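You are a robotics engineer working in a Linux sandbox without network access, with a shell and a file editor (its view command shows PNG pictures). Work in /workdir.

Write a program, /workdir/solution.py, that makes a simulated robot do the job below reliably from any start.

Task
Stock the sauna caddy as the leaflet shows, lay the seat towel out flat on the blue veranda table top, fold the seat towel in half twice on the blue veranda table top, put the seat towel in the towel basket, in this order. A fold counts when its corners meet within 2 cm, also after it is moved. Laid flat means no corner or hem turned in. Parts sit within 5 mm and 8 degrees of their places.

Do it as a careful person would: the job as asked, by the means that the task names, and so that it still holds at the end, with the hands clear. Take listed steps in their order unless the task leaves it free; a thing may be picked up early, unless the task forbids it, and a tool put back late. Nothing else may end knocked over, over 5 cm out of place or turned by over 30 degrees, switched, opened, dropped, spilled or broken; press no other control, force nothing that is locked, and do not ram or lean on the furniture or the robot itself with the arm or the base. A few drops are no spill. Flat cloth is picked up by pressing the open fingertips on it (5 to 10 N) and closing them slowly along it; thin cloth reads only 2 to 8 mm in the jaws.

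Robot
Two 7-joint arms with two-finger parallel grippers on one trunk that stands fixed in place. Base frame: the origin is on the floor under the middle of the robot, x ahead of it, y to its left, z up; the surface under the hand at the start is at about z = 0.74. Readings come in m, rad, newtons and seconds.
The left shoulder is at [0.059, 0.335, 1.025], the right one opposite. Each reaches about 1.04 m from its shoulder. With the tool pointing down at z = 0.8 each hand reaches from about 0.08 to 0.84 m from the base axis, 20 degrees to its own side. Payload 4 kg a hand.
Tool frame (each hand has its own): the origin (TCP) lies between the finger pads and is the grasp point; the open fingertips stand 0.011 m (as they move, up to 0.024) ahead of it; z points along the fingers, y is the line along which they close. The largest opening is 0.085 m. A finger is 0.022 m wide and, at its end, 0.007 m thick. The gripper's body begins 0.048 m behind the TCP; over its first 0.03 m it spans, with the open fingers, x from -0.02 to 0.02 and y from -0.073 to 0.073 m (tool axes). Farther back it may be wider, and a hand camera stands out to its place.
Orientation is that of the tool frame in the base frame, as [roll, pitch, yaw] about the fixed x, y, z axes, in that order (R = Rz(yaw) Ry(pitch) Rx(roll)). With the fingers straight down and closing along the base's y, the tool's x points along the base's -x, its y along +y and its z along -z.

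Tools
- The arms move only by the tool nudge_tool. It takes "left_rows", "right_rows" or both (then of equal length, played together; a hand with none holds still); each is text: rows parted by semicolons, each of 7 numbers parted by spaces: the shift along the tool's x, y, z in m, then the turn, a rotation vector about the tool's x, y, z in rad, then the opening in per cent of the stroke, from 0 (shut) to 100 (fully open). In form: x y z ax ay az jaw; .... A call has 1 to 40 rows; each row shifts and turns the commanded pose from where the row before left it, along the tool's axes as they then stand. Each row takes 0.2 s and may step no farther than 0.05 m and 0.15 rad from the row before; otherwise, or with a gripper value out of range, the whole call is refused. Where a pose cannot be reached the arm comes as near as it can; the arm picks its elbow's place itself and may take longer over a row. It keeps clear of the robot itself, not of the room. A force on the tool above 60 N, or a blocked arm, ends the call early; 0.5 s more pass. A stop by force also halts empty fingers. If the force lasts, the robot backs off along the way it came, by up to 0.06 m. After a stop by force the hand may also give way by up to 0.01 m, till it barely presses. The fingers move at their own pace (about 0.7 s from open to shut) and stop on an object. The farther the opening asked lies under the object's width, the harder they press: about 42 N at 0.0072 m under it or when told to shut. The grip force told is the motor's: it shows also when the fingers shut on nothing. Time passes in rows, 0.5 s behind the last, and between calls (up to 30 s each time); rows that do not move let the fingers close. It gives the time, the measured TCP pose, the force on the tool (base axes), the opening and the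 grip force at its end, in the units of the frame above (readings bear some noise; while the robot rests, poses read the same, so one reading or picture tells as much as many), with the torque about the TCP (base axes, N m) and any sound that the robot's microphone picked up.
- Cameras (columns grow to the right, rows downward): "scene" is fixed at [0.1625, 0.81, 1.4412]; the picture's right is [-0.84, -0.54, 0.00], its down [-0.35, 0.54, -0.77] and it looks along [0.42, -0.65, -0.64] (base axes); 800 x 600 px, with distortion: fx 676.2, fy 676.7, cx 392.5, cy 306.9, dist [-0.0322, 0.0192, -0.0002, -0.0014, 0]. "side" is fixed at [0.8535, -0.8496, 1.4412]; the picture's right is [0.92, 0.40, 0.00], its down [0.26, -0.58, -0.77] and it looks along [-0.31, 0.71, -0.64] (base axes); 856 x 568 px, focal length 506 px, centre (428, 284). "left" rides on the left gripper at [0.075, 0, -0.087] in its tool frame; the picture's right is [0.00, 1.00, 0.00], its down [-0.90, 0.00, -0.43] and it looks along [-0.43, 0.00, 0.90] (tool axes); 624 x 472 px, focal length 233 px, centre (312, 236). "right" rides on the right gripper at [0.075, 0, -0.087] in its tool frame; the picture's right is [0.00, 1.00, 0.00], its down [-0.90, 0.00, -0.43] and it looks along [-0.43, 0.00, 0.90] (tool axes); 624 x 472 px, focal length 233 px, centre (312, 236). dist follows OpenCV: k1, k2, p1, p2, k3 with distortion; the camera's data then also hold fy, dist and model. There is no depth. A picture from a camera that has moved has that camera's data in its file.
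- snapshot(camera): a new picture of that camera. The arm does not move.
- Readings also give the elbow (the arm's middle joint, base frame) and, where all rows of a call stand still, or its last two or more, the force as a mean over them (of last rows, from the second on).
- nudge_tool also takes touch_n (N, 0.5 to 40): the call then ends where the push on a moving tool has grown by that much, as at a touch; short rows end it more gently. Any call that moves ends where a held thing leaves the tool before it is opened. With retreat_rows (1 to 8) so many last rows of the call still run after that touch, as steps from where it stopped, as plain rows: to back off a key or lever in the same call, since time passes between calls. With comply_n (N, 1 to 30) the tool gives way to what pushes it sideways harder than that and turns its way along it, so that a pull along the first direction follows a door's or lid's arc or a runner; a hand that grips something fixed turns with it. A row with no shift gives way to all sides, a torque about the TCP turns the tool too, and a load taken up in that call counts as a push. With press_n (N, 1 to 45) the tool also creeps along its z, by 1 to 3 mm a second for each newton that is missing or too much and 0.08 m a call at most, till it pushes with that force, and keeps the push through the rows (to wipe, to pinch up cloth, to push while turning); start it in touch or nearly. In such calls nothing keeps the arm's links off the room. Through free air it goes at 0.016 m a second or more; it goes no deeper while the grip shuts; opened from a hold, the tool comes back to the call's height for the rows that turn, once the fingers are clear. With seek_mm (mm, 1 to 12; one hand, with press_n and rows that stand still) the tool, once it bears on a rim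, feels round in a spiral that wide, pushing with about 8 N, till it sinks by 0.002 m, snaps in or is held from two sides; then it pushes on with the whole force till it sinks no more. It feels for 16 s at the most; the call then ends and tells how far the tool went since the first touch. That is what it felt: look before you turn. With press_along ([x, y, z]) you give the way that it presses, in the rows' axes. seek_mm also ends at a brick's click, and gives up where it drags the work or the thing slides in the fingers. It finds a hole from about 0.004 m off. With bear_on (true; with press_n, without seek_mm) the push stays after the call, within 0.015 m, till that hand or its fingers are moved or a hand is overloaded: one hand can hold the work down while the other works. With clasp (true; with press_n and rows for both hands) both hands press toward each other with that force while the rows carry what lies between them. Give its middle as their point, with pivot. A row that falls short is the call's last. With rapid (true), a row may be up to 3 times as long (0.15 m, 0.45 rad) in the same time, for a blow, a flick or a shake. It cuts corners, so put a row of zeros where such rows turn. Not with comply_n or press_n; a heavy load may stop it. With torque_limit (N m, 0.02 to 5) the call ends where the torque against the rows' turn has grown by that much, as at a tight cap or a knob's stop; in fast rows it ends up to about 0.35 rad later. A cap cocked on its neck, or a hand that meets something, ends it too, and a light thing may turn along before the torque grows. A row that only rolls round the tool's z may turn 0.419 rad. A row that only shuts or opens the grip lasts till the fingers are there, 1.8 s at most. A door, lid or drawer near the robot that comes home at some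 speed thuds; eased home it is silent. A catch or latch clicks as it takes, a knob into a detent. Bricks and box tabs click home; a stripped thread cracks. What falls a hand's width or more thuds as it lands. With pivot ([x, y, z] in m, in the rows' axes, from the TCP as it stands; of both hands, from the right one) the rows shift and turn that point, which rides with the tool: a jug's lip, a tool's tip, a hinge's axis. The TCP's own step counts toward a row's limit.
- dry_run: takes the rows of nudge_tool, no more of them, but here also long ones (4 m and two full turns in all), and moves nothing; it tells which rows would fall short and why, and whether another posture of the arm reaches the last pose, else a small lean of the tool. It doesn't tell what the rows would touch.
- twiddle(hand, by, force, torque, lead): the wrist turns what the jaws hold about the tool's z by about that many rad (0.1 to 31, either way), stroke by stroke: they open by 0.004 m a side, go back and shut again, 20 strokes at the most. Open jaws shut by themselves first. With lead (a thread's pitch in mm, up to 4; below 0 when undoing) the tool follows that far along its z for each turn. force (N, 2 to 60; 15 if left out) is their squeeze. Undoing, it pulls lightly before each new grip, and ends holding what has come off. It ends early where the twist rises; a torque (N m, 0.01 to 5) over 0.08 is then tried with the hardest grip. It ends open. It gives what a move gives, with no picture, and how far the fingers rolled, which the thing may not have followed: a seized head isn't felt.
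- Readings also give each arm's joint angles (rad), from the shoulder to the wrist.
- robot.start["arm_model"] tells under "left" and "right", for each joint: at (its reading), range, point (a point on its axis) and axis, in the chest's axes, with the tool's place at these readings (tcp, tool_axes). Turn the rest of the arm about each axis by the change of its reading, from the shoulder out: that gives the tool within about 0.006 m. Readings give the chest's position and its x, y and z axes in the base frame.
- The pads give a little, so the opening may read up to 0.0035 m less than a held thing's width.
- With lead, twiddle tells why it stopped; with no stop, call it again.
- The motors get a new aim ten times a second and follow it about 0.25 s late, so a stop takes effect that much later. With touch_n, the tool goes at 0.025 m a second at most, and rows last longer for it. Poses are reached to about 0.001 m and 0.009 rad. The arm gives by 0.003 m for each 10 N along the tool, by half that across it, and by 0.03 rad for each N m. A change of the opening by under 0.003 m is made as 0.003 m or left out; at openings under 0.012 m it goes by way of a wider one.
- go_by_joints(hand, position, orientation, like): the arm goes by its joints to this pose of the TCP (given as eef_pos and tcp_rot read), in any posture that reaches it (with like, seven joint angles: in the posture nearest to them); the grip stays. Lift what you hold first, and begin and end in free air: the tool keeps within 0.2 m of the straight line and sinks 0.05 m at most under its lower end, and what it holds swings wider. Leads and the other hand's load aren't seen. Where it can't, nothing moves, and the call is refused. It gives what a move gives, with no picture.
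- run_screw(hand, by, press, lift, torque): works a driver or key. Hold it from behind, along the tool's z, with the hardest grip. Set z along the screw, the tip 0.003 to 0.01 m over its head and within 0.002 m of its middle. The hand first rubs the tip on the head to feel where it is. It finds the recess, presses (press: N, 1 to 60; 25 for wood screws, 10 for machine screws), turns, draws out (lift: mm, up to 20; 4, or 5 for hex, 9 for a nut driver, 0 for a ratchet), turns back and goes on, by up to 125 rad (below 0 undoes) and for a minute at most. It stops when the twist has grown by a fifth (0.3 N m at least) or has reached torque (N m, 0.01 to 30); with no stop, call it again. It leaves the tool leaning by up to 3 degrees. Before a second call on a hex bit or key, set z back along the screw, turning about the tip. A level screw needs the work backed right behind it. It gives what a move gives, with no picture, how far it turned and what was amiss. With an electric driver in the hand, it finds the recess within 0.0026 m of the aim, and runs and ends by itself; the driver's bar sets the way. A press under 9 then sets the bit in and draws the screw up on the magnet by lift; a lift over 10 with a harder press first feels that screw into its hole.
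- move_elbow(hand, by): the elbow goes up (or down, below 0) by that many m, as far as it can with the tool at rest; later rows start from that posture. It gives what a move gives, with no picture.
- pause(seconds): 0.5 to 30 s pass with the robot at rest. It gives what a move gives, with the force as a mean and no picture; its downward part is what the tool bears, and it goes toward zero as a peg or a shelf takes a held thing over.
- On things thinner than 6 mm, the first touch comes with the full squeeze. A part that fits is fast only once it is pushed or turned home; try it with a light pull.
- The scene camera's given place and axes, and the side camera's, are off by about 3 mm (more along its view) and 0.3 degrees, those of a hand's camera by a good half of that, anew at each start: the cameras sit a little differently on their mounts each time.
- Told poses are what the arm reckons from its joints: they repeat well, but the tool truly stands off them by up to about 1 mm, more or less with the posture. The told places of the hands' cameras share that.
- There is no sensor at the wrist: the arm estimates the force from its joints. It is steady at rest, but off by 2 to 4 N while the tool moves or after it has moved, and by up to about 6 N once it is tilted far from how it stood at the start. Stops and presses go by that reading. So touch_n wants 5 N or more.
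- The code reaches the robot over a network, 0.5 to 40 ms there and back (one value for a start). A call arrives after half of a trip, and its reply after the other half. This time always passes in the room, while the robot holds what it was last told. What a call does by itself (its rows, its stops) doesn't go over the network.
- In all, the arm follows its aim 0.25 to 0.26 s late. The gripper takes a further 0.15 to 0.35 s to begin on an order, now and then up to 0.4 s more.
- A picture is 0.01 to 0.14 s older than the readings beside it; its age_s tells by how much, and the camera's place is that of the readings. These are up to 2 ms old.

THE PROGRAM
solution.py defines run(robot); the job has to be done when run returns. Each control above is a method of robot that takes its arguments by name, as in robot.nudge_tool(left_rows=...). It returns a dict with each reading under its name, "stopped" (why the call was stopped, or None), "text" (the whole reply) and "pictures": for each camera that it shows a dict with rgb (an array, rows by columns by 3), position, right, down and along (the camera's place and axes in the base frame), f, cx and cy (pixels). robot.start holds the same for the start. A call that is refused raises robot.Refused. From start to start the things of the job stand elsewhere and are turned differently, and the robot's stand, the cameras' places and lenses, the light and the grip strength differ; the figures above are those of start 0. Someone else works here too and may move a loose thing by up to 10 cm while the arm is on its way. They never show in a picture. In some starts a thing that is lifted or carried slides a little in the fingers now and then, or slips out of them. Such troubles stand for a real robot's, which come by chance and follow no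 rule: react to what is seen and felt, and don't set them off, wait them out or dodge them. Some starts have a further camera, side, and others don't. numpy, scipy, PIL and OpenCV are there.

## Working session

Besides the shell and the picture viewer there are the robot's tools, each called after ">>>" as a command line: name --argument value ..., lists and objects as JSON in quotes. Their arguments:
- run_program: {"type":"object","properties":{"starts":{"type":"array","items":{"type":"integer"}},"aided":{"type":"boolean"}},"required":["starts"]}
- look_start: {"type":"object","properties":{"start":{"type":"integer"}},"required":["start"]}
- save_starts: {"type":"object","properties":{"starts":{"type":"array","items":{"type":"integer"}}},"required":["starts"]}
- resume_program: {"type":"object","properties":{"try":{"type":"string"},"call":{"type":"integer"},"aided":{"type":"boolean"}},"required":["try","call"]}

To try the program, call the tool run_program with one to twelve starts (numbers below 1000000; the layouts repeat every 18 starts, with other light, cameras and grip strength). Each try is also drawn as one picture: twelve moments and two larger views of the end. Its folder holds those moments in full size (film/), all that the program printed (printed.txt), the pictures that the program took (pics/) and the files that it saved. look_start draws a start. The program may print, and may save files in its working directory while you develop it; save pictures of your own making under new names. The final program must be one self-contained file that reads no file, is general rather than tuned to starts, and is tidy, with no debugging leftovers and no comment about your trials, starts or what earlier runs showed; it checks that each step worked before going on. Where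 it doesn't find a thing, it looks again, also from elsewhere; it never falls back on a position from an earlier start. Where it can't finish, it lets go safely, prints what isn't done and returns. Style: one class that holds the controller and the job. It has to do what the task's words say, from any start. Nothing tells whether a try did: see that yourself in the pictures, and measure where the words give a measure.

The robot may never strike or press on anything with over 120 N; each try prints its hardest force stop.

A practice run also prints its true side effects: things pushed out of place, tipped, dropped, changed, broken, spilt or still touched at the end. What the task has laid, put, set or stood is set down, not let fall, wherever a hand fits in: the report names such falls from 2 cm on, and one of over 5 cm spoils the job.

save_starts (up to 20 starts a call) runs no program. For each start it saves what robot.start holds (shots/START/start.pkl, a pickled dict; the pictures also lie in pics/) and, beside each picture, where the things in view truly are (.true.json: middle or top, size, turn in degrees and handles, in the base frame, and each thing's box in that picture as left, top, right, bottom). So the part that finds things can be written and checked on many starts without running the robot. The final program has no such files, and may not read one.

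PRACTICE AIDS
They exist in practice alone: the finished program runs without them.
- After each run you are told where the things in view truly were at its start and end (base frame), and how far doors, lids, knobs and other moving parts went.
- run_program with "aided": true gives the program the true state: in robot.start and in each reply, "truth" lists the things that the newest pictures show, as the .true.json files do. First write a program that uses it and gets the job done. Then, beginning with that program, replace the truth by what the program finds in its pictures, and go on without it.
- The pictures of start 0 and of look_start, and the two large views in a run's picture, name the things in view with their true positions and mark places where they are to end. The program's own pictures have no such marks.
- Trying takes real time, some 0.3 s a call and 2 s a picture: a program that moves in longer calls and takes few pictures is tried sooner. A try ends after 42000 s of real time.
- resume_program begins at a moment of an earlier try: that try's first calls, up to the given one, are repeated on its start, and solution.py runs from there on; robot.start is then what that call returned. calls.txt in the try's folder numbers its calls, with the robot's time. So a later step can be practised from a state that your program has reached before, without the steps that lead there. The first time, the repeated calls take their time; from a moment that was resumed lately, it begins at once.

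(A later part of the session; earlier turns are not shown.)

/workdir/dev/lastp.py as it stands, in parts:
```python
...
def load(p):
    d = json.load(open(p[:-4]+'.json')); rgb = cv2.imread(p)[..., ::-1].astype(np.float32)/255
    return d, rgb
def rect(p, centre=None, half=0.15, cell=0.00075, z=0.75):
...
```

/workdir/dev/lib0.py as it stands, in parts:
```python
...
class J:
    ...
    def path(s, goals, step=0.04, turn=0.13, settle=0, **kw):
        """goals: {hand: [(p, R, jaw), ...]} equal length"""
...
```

View /workdir/v/a.png

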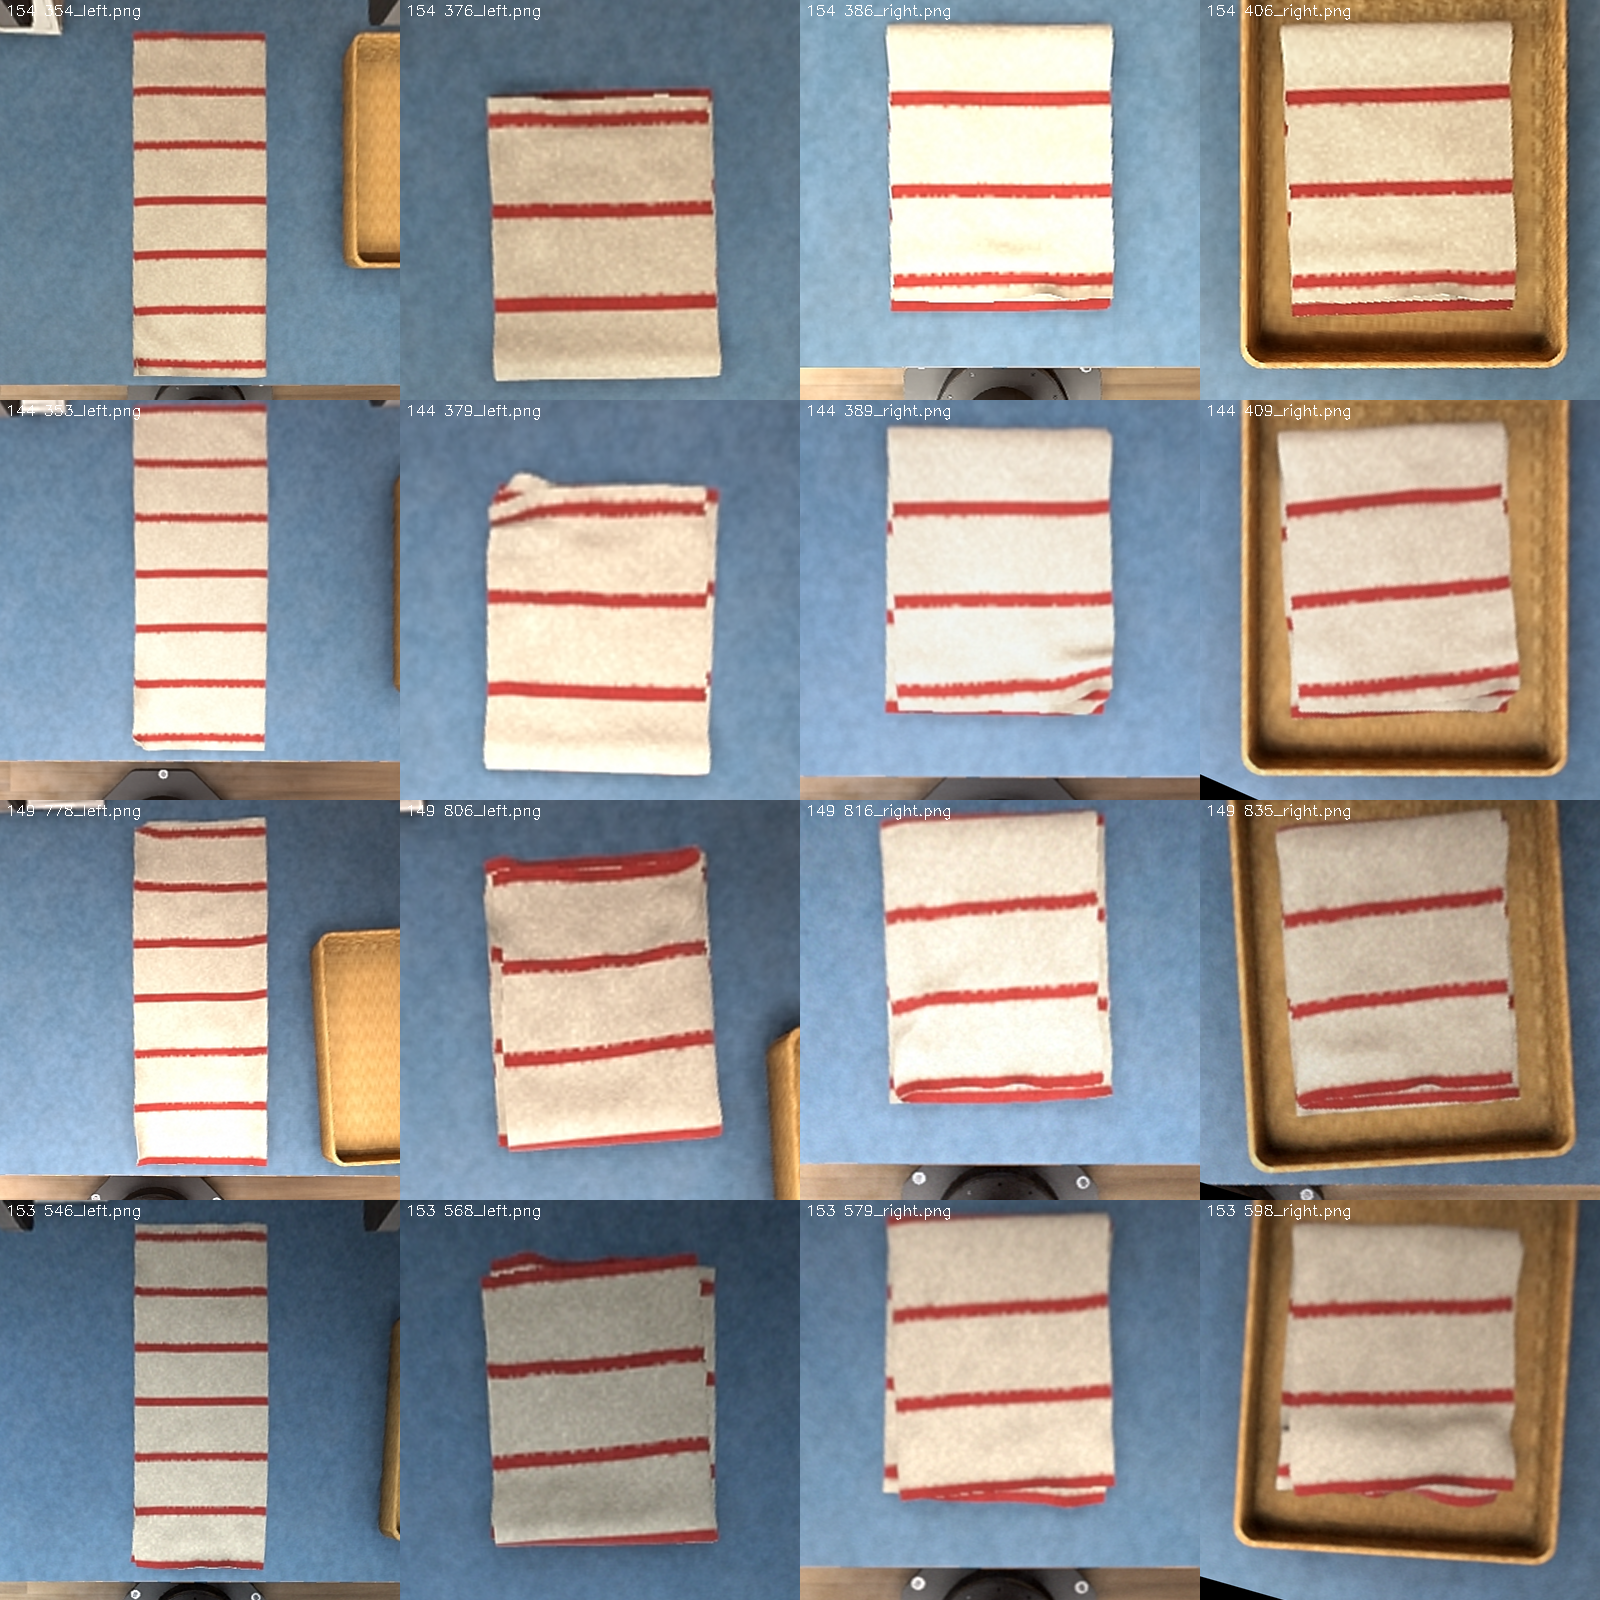

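```bash
cd /workdir; cat > dev/lastq.py <<'EOF'
import sys, glob, os, numpy as np, cv2
from lastp import rect
run=sys.argv[1]; ims=[]
for s in sys.argv[2:]:
    ps = sorted(glob.glob(f'/workdir/runs/{run}_start{s}/pics/*.png'), key=lambda p:int(os.path.basename(p).split('_')[0]))
    a = cv2.imread(ps[-6]); a = cv2.resize(a[130:472,120:520], (400,342))
    b = rect(ps[-7], half=.25, cell=.0005)[-342:, 300:700]
    c = rect(ps[-4], half=.15, cell=.0005)[50:392, 100:500]
    row = np.hstack([b,a,c]); cv2.putText(row, f'{s} {os.path.basename(ps[-6])}', (5,15), 0, .5, (255,255,255)); ims.append(cv2.resize(row, None, fx=.75, fy=.75, interpolation=cv2.INTER_AREA))
if len(ims)%2: ims.append(0*ims[0])
cv2.imwrite('/workdir/v/a.png', np.vstack([np.hstack(ims[i:i+2]) for i in range(0,len(ims),2)]))
EOF
cd dev; python3 lastq.py 162 144 145 146 147 148 149 150 151 152 153 154 155
```

```text
(no output)
```

View /workdir/v/a.png

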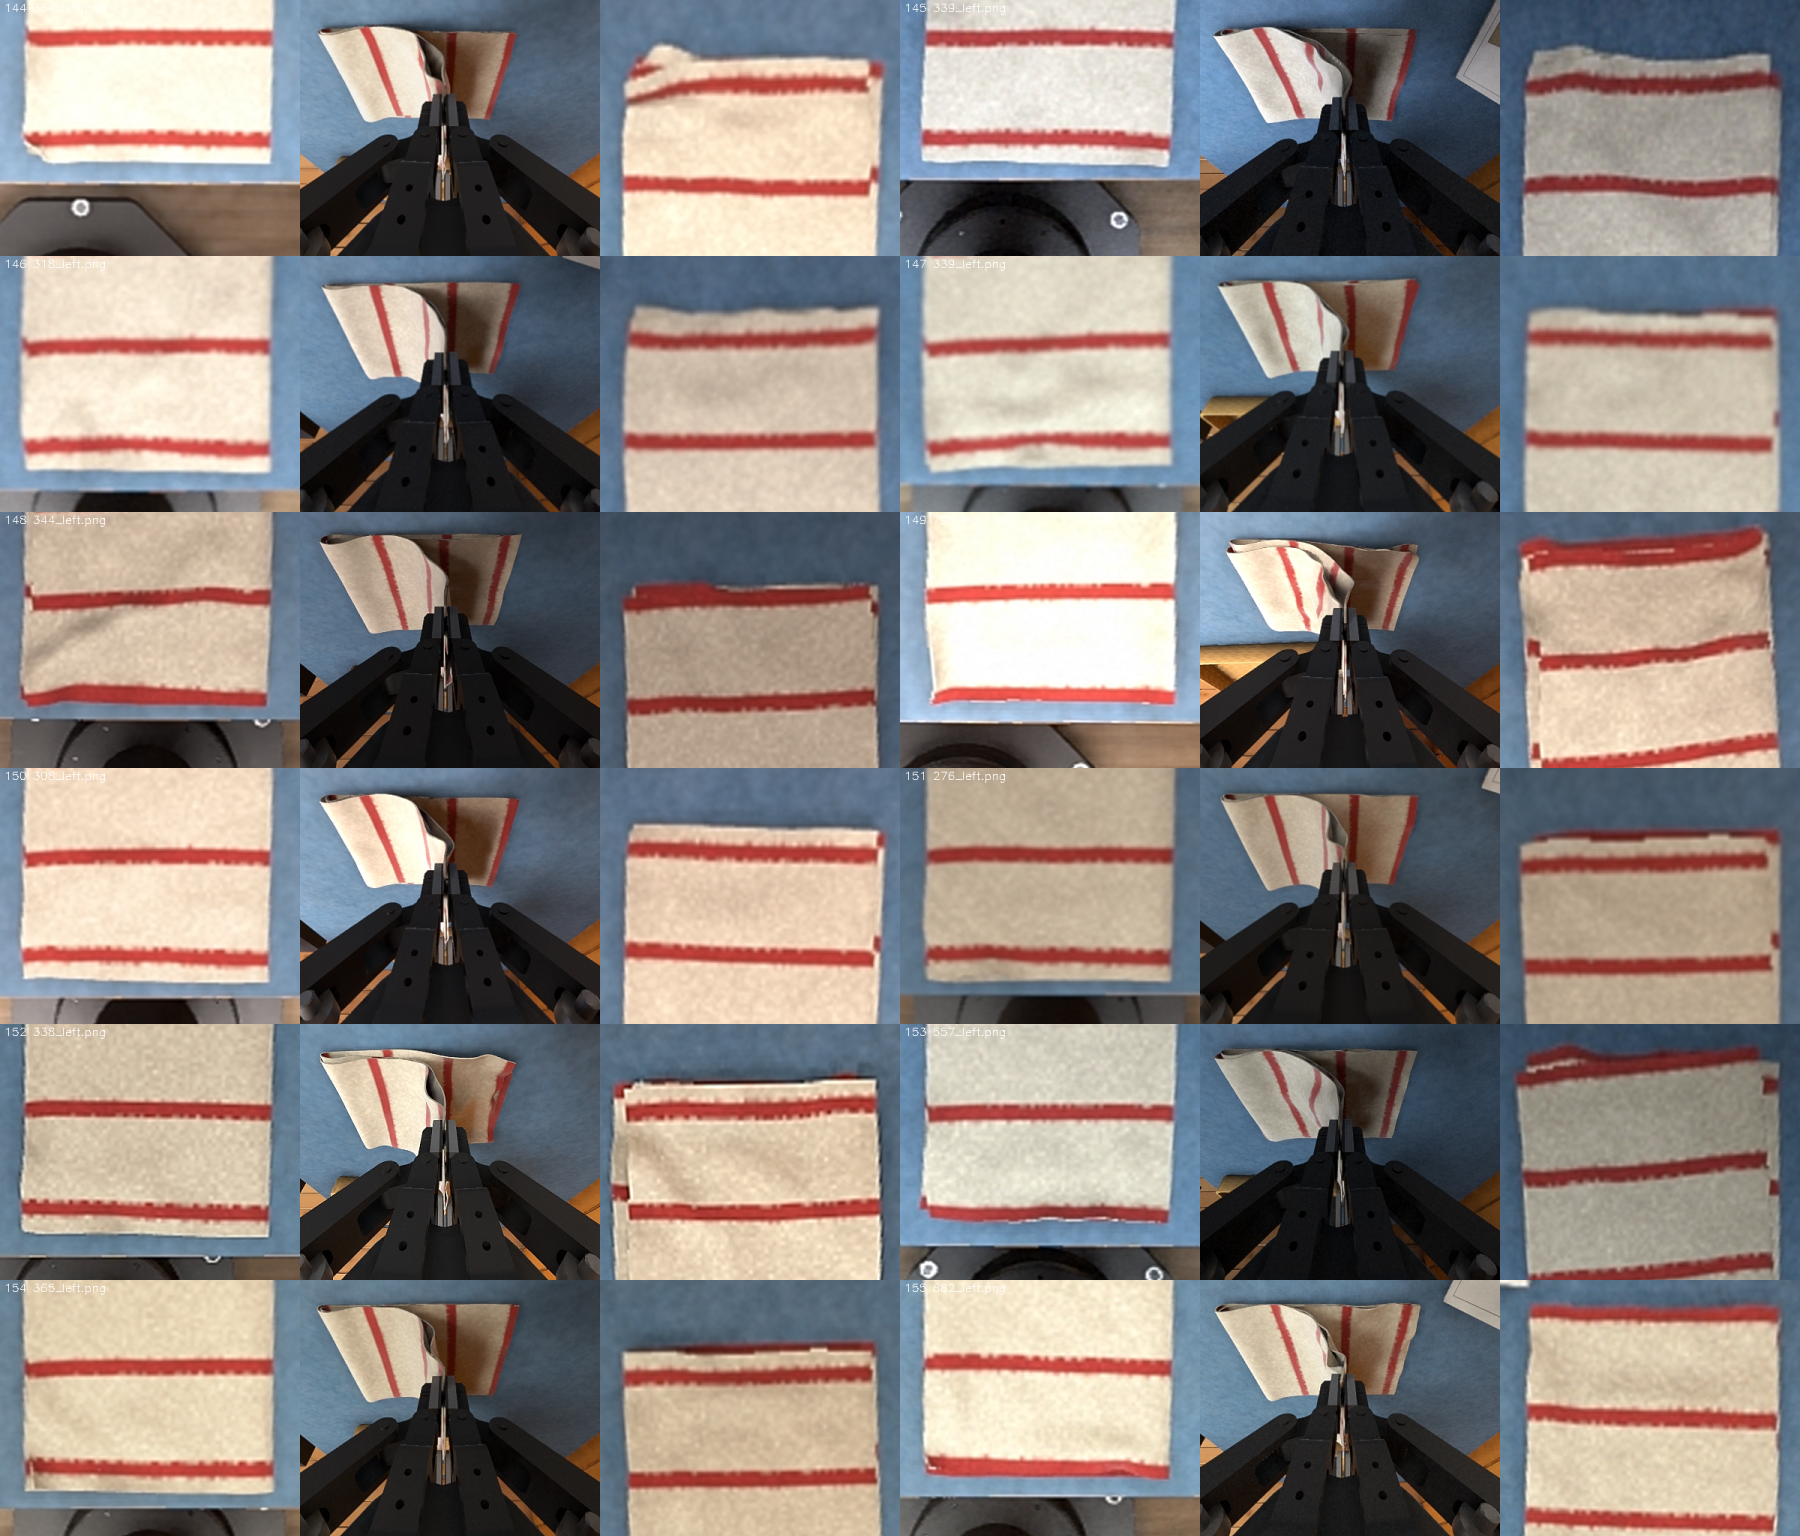

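```bash
cd /workdir; cat > dev/lastr.py <<'EOF'
import sys, glob, os, numpy as np, cv2
from lastp import rect
run=sys.argv[1]; ims=[]
for s in sys.argv[2:]:
    ps = sorted(glob.glob(f'/workdir/runs/{run}_start{s}/pics/*.png'), key=lambda p:int(os.path.basename(p).split('_')[0]))
    print(s, [os.path.basename(p)[:-4] for p in ps[-18:]])
EOF
cd dev; python3 lastr.py 162 144 149 153 154 155; sed -n 1519,1557p core.py
```

```text
144 ['223_left', '243_left', '264_left', '284_left', '303_left', '314_left', '325_left', '326_right', '328_left', '329_right', '341_left', '353_left', '364_left', '365_right', '379_left', '382_right', '389_right', '409_right']
149 ['625_left', '642_left', '660_left', '676_left', '695_left', '706_left', '725_left', '744_left', '754_left', '755_right', '767_left', '778_left', '795_left', '796_right', '806_left', '809_right', '816_right', '835_right']
153 ['448_left', '468_left', '487_left', '507_left', '517_left', '518_right', '520_left', '521_right', '523_left', '524_right', '535_left', '546_left', '557_left', '558_right', '568_left', '571_right', '579_right', '598_right']
154 ['196_left', '207_left', '224_left', '244_left', '266_left', '287_left', '299_left', '319_left', '330_left', '331_right', '342_left', '354_left', '365_left', '366_right', '376_left', '379_right', '386_right', '406_right']
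155 ['515_left', '534_left', '554_left', '564_left', '583_left', '603_left', '622_left', '637_left', '648_left', '649_right', '660_left', '671_left', '682_left', '683_right', '693_left', '696_right', '703_right', '724_right']
    def stroke(self, hand, tip, way, floor):
        """The poses of a pinned stroke toward a tip, by opening, push and slope; None where the hand has no room."""
        for swerve, turn in product((0.0, 0.35, -0.35, 0.7, -0.7), (0.0, np.pi)):
            along = way @ spin(swerve)
            yaw, slack = self.wrist_yaw(hand, tip, self.nearest_yaw(hand, tip, along) + turn)

            def pose(gap, lift, rise):
                return self.leaning(hand, tip + (gap / 2 - PIN) * along, floor + lift + min(rise, 0.0), yaw, gap,
                                    rise / np.hypot(gap + 0.007, rise) * along)

            if slack > 0.08 and (floor or all(self.fits(hand, pose(gap, 0.0, 0.004)) for gap in (0.014, STROKE))):
                return pose
        return None

    def iron(self, tips, floor=0.0):
        """Flatten tips of the cloth: one finger pins it, and as the jaws open the other one skims outward over the tip.

        `tips` has, for each hand, the point where a tip belongs, the way outward, and how deep it is turned in.
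        The outer finger rises as it meets a turned-in tip, to turn it like a page, and ends by laying it down."""
        strokes = {hand: self.stroke(hand, tip, way, floor) for hand, (tip, way, _) in tips.items()}
        strokes = {hand: pose for hand, pose in strokes.items() if pose}
        self.note("iron", list(strokes), [round(1000 * tips[hand][2]) for hand in strokes])
        gaps = np.arange(0.012, PIN - 0.004, 0.004)
        if not strokes or not self.move({hand: [pose(gaps[0], lift, SKIM) for lift in (0.1, 0.03)]
                                         for hand, pose in strokes.items()}, rest=1):
            return
        paths = {}
        for hand, pose in strokes.items():
            self.go(hand, pose(gaps[0], -0.004, SKIM), touch_n=6)
            level = self.tool(hand)[0][2] - pose(gaps[0], 0.0, SKIM).z - 0.002
            self.note("level", hand, round(level + 0.002, 4))
            cut = tips[hand][2]
            rises = np.interp(gaps + 0.007 - PIN + 2 * cut, (0.003, 0.012), (0.0015, 0.011)) if cut else np.full(len(gaps), SKIM)
            steps = list(zip(gaps, rises)) + [(gaps[-1], rise) for rise in (rises[-1], SKIM, 0.001, 0.001, SKIM)]
            paths[hand] = [pose(gap, level, rise)._replace(gap=next_gap) for (gap, rise), (next_gap, _) in zip(steps[:1] + steps, steps)]
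        self.move(paths, rest=2, stroking=True)
        self.peek(*strokes)
        for lift in (0.03, 0.1):
            self.move({hand: [pose(steps[-1][0], lift, SKIM)] for hand, pose in strokes.items()})
```

```bash
cd /workdir; cat > dev/lastr.py <<'EOF'
import sys, glob, os, numpy as np, cv2
from lastp import rect
L = {144:('314_left','328_left','329_right','341_left'), 154:('319_left','330_left','331_right','342_left'),149:('744_left','754_left','755_right','767_left'),155:('637_left','648_left','649_right','660_left')}
rows=[]
for s,ns in L.items():
    ps=[f'/workdir/runs/162_start{s}/pics/{n}.png' for n in ns]
    a=rect(ps[0],half=.25,cell=.001)[50:450,:500]; d=rect(ps[3],half=.25,cell=.001)[50:450,:500]
    b,c=(cv2.imread(p)[20:420,112:512] for p in ps[1:3])
    row=np.hstack([a,b,c,d]); cv2.putText(row,str(s),(5,15),0,.5,(255,255,255)); rows.append(row)
cv2.imwrite('/workdir/v/a.png', np.vstack(rows))
EOF
cd dev; python3 lastr.py
```

```text
  Arms wind up (joint 3, 7 at end) after many moves -> home() by joints. Right arm parked is in the way when the left irons at y < -0.27.
```

View /workdir/v/a.png

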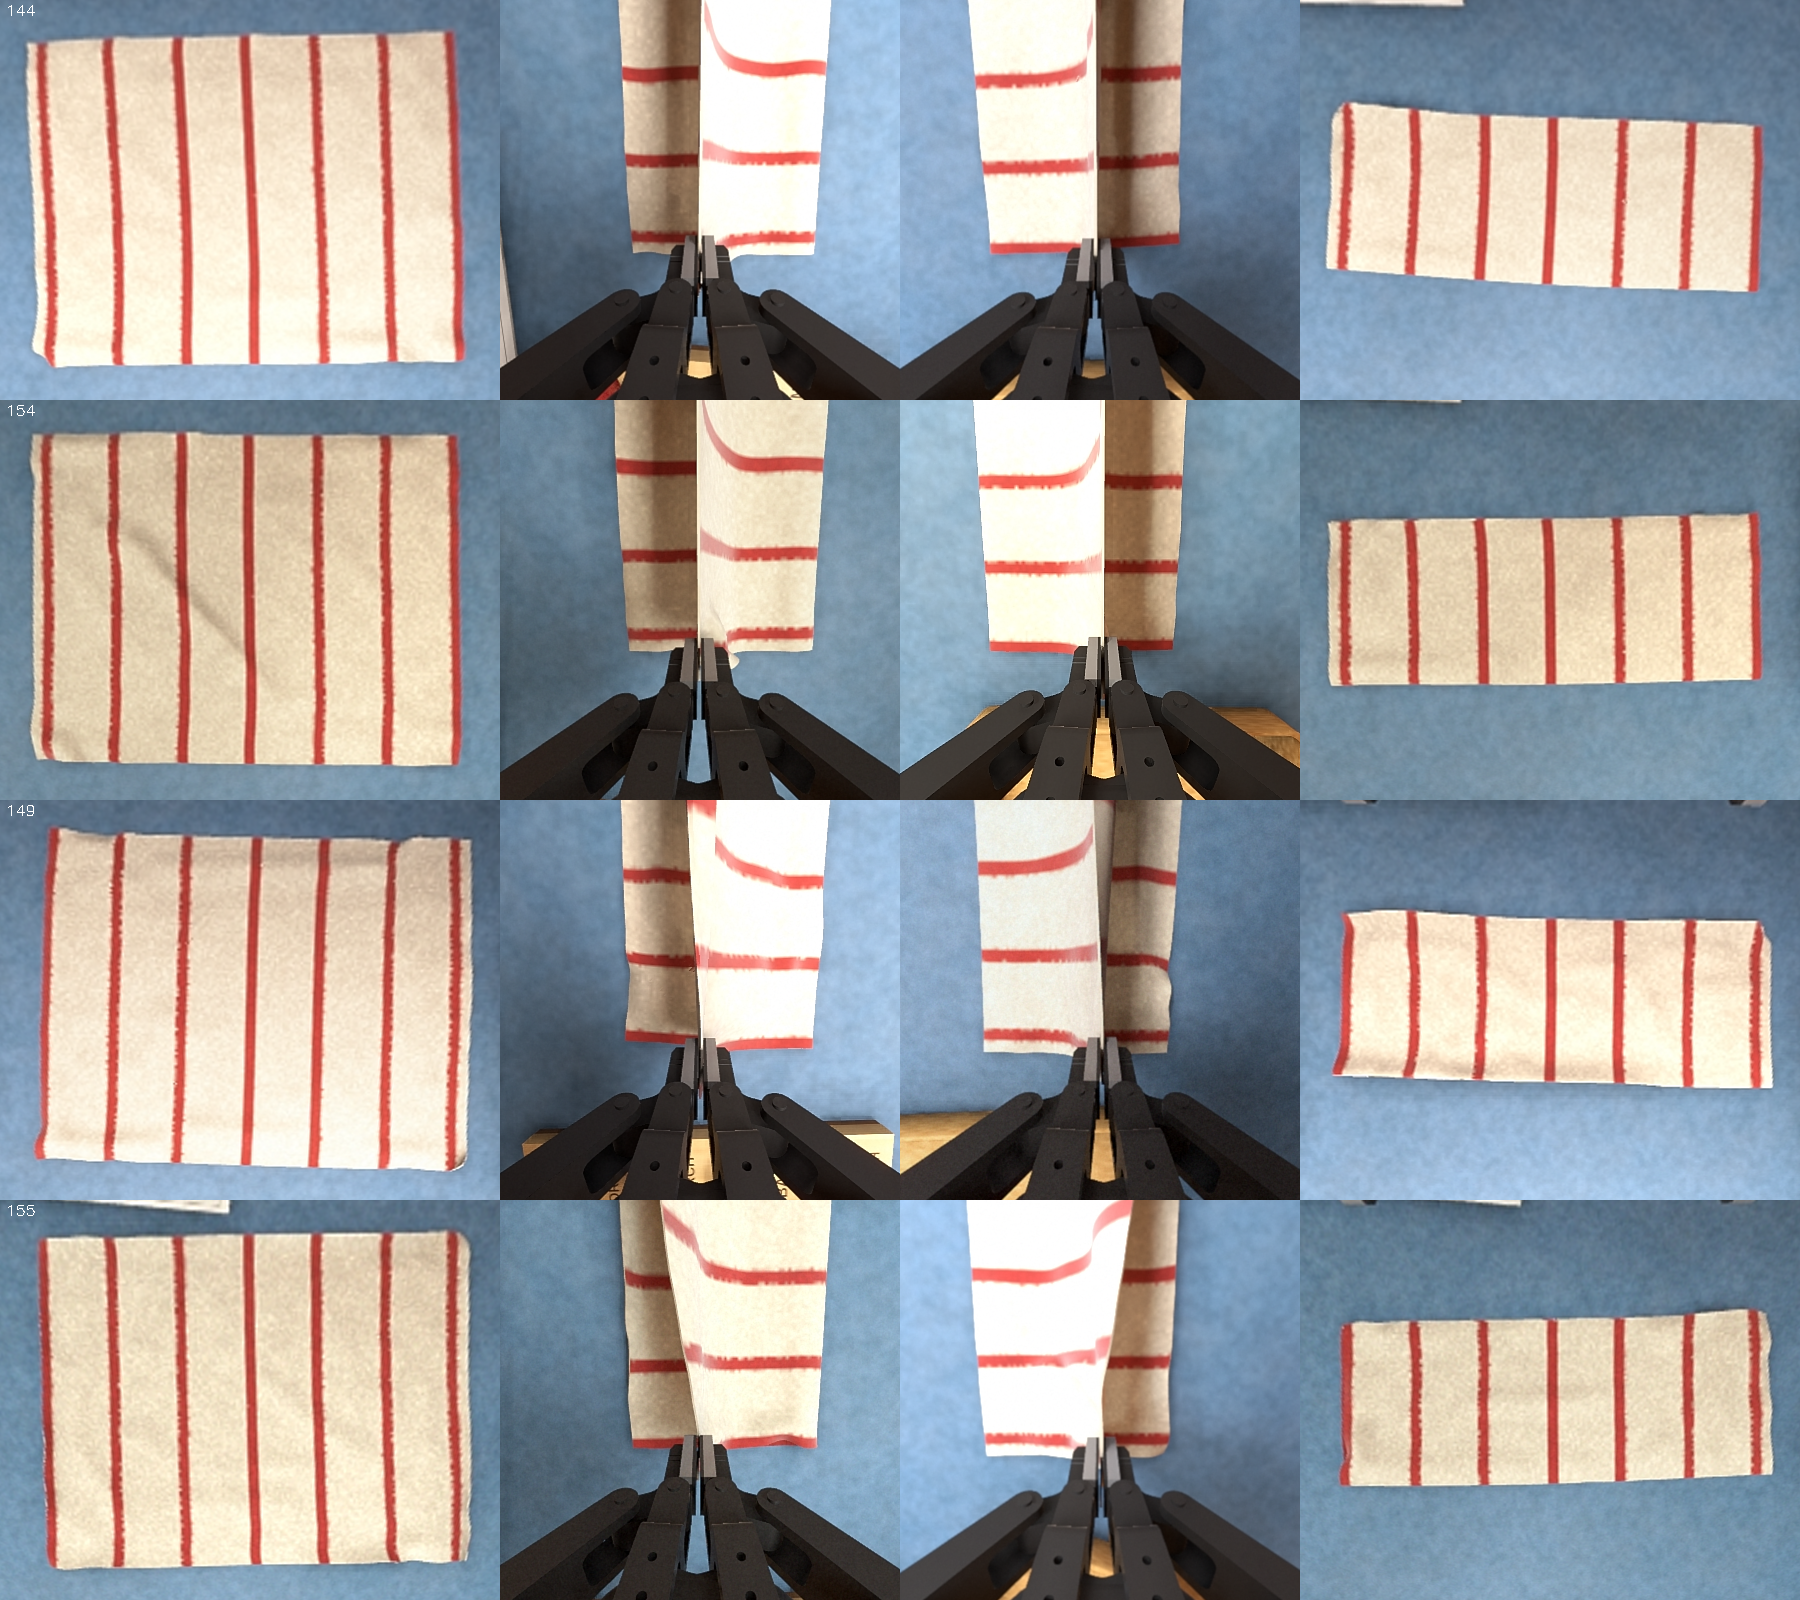

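```bash
cd /workdir; cat > dev/lasts.py <<'EOF'
import sys, glob, os, json, numpy as np, cv2
from lastp import rect
run=sys.argv[1]; ims=[]
for s in sys.argv[2:]:
    ps = sorted(glob.glob(f'/workdir/runs/{run}_start{s}/pics/*.png'), key=lambda p:int(os.path.basename(p).split('_')[0]))
    first = [i for i,p in enumerate(ps) if 'right' in p and i>8][0]
    for p in ps[first+2:]:
        d=json.load(open(p[:-4]+'.json'))
        if d['position'][2] < 1.0: continue
        im=rect(p,half=.3,cell=.6/180)[:180,:180].copy(); cv2.putText(im,s+' '+os.path.basename(p)[:5],(2,12),0,.4,(255,255,255)); ims.append(im)
    while len(ims)%10: ims.append(0*ims[0])
cv2.imwrite('/workdir/v/a.png', np.vstack([np.hstack(ims[i:i+10]) for i in range(0,len(ims),10)]))
EOF
cd dev; python3 lasts.py 162 149 153 155
```

```text
(no output)
```

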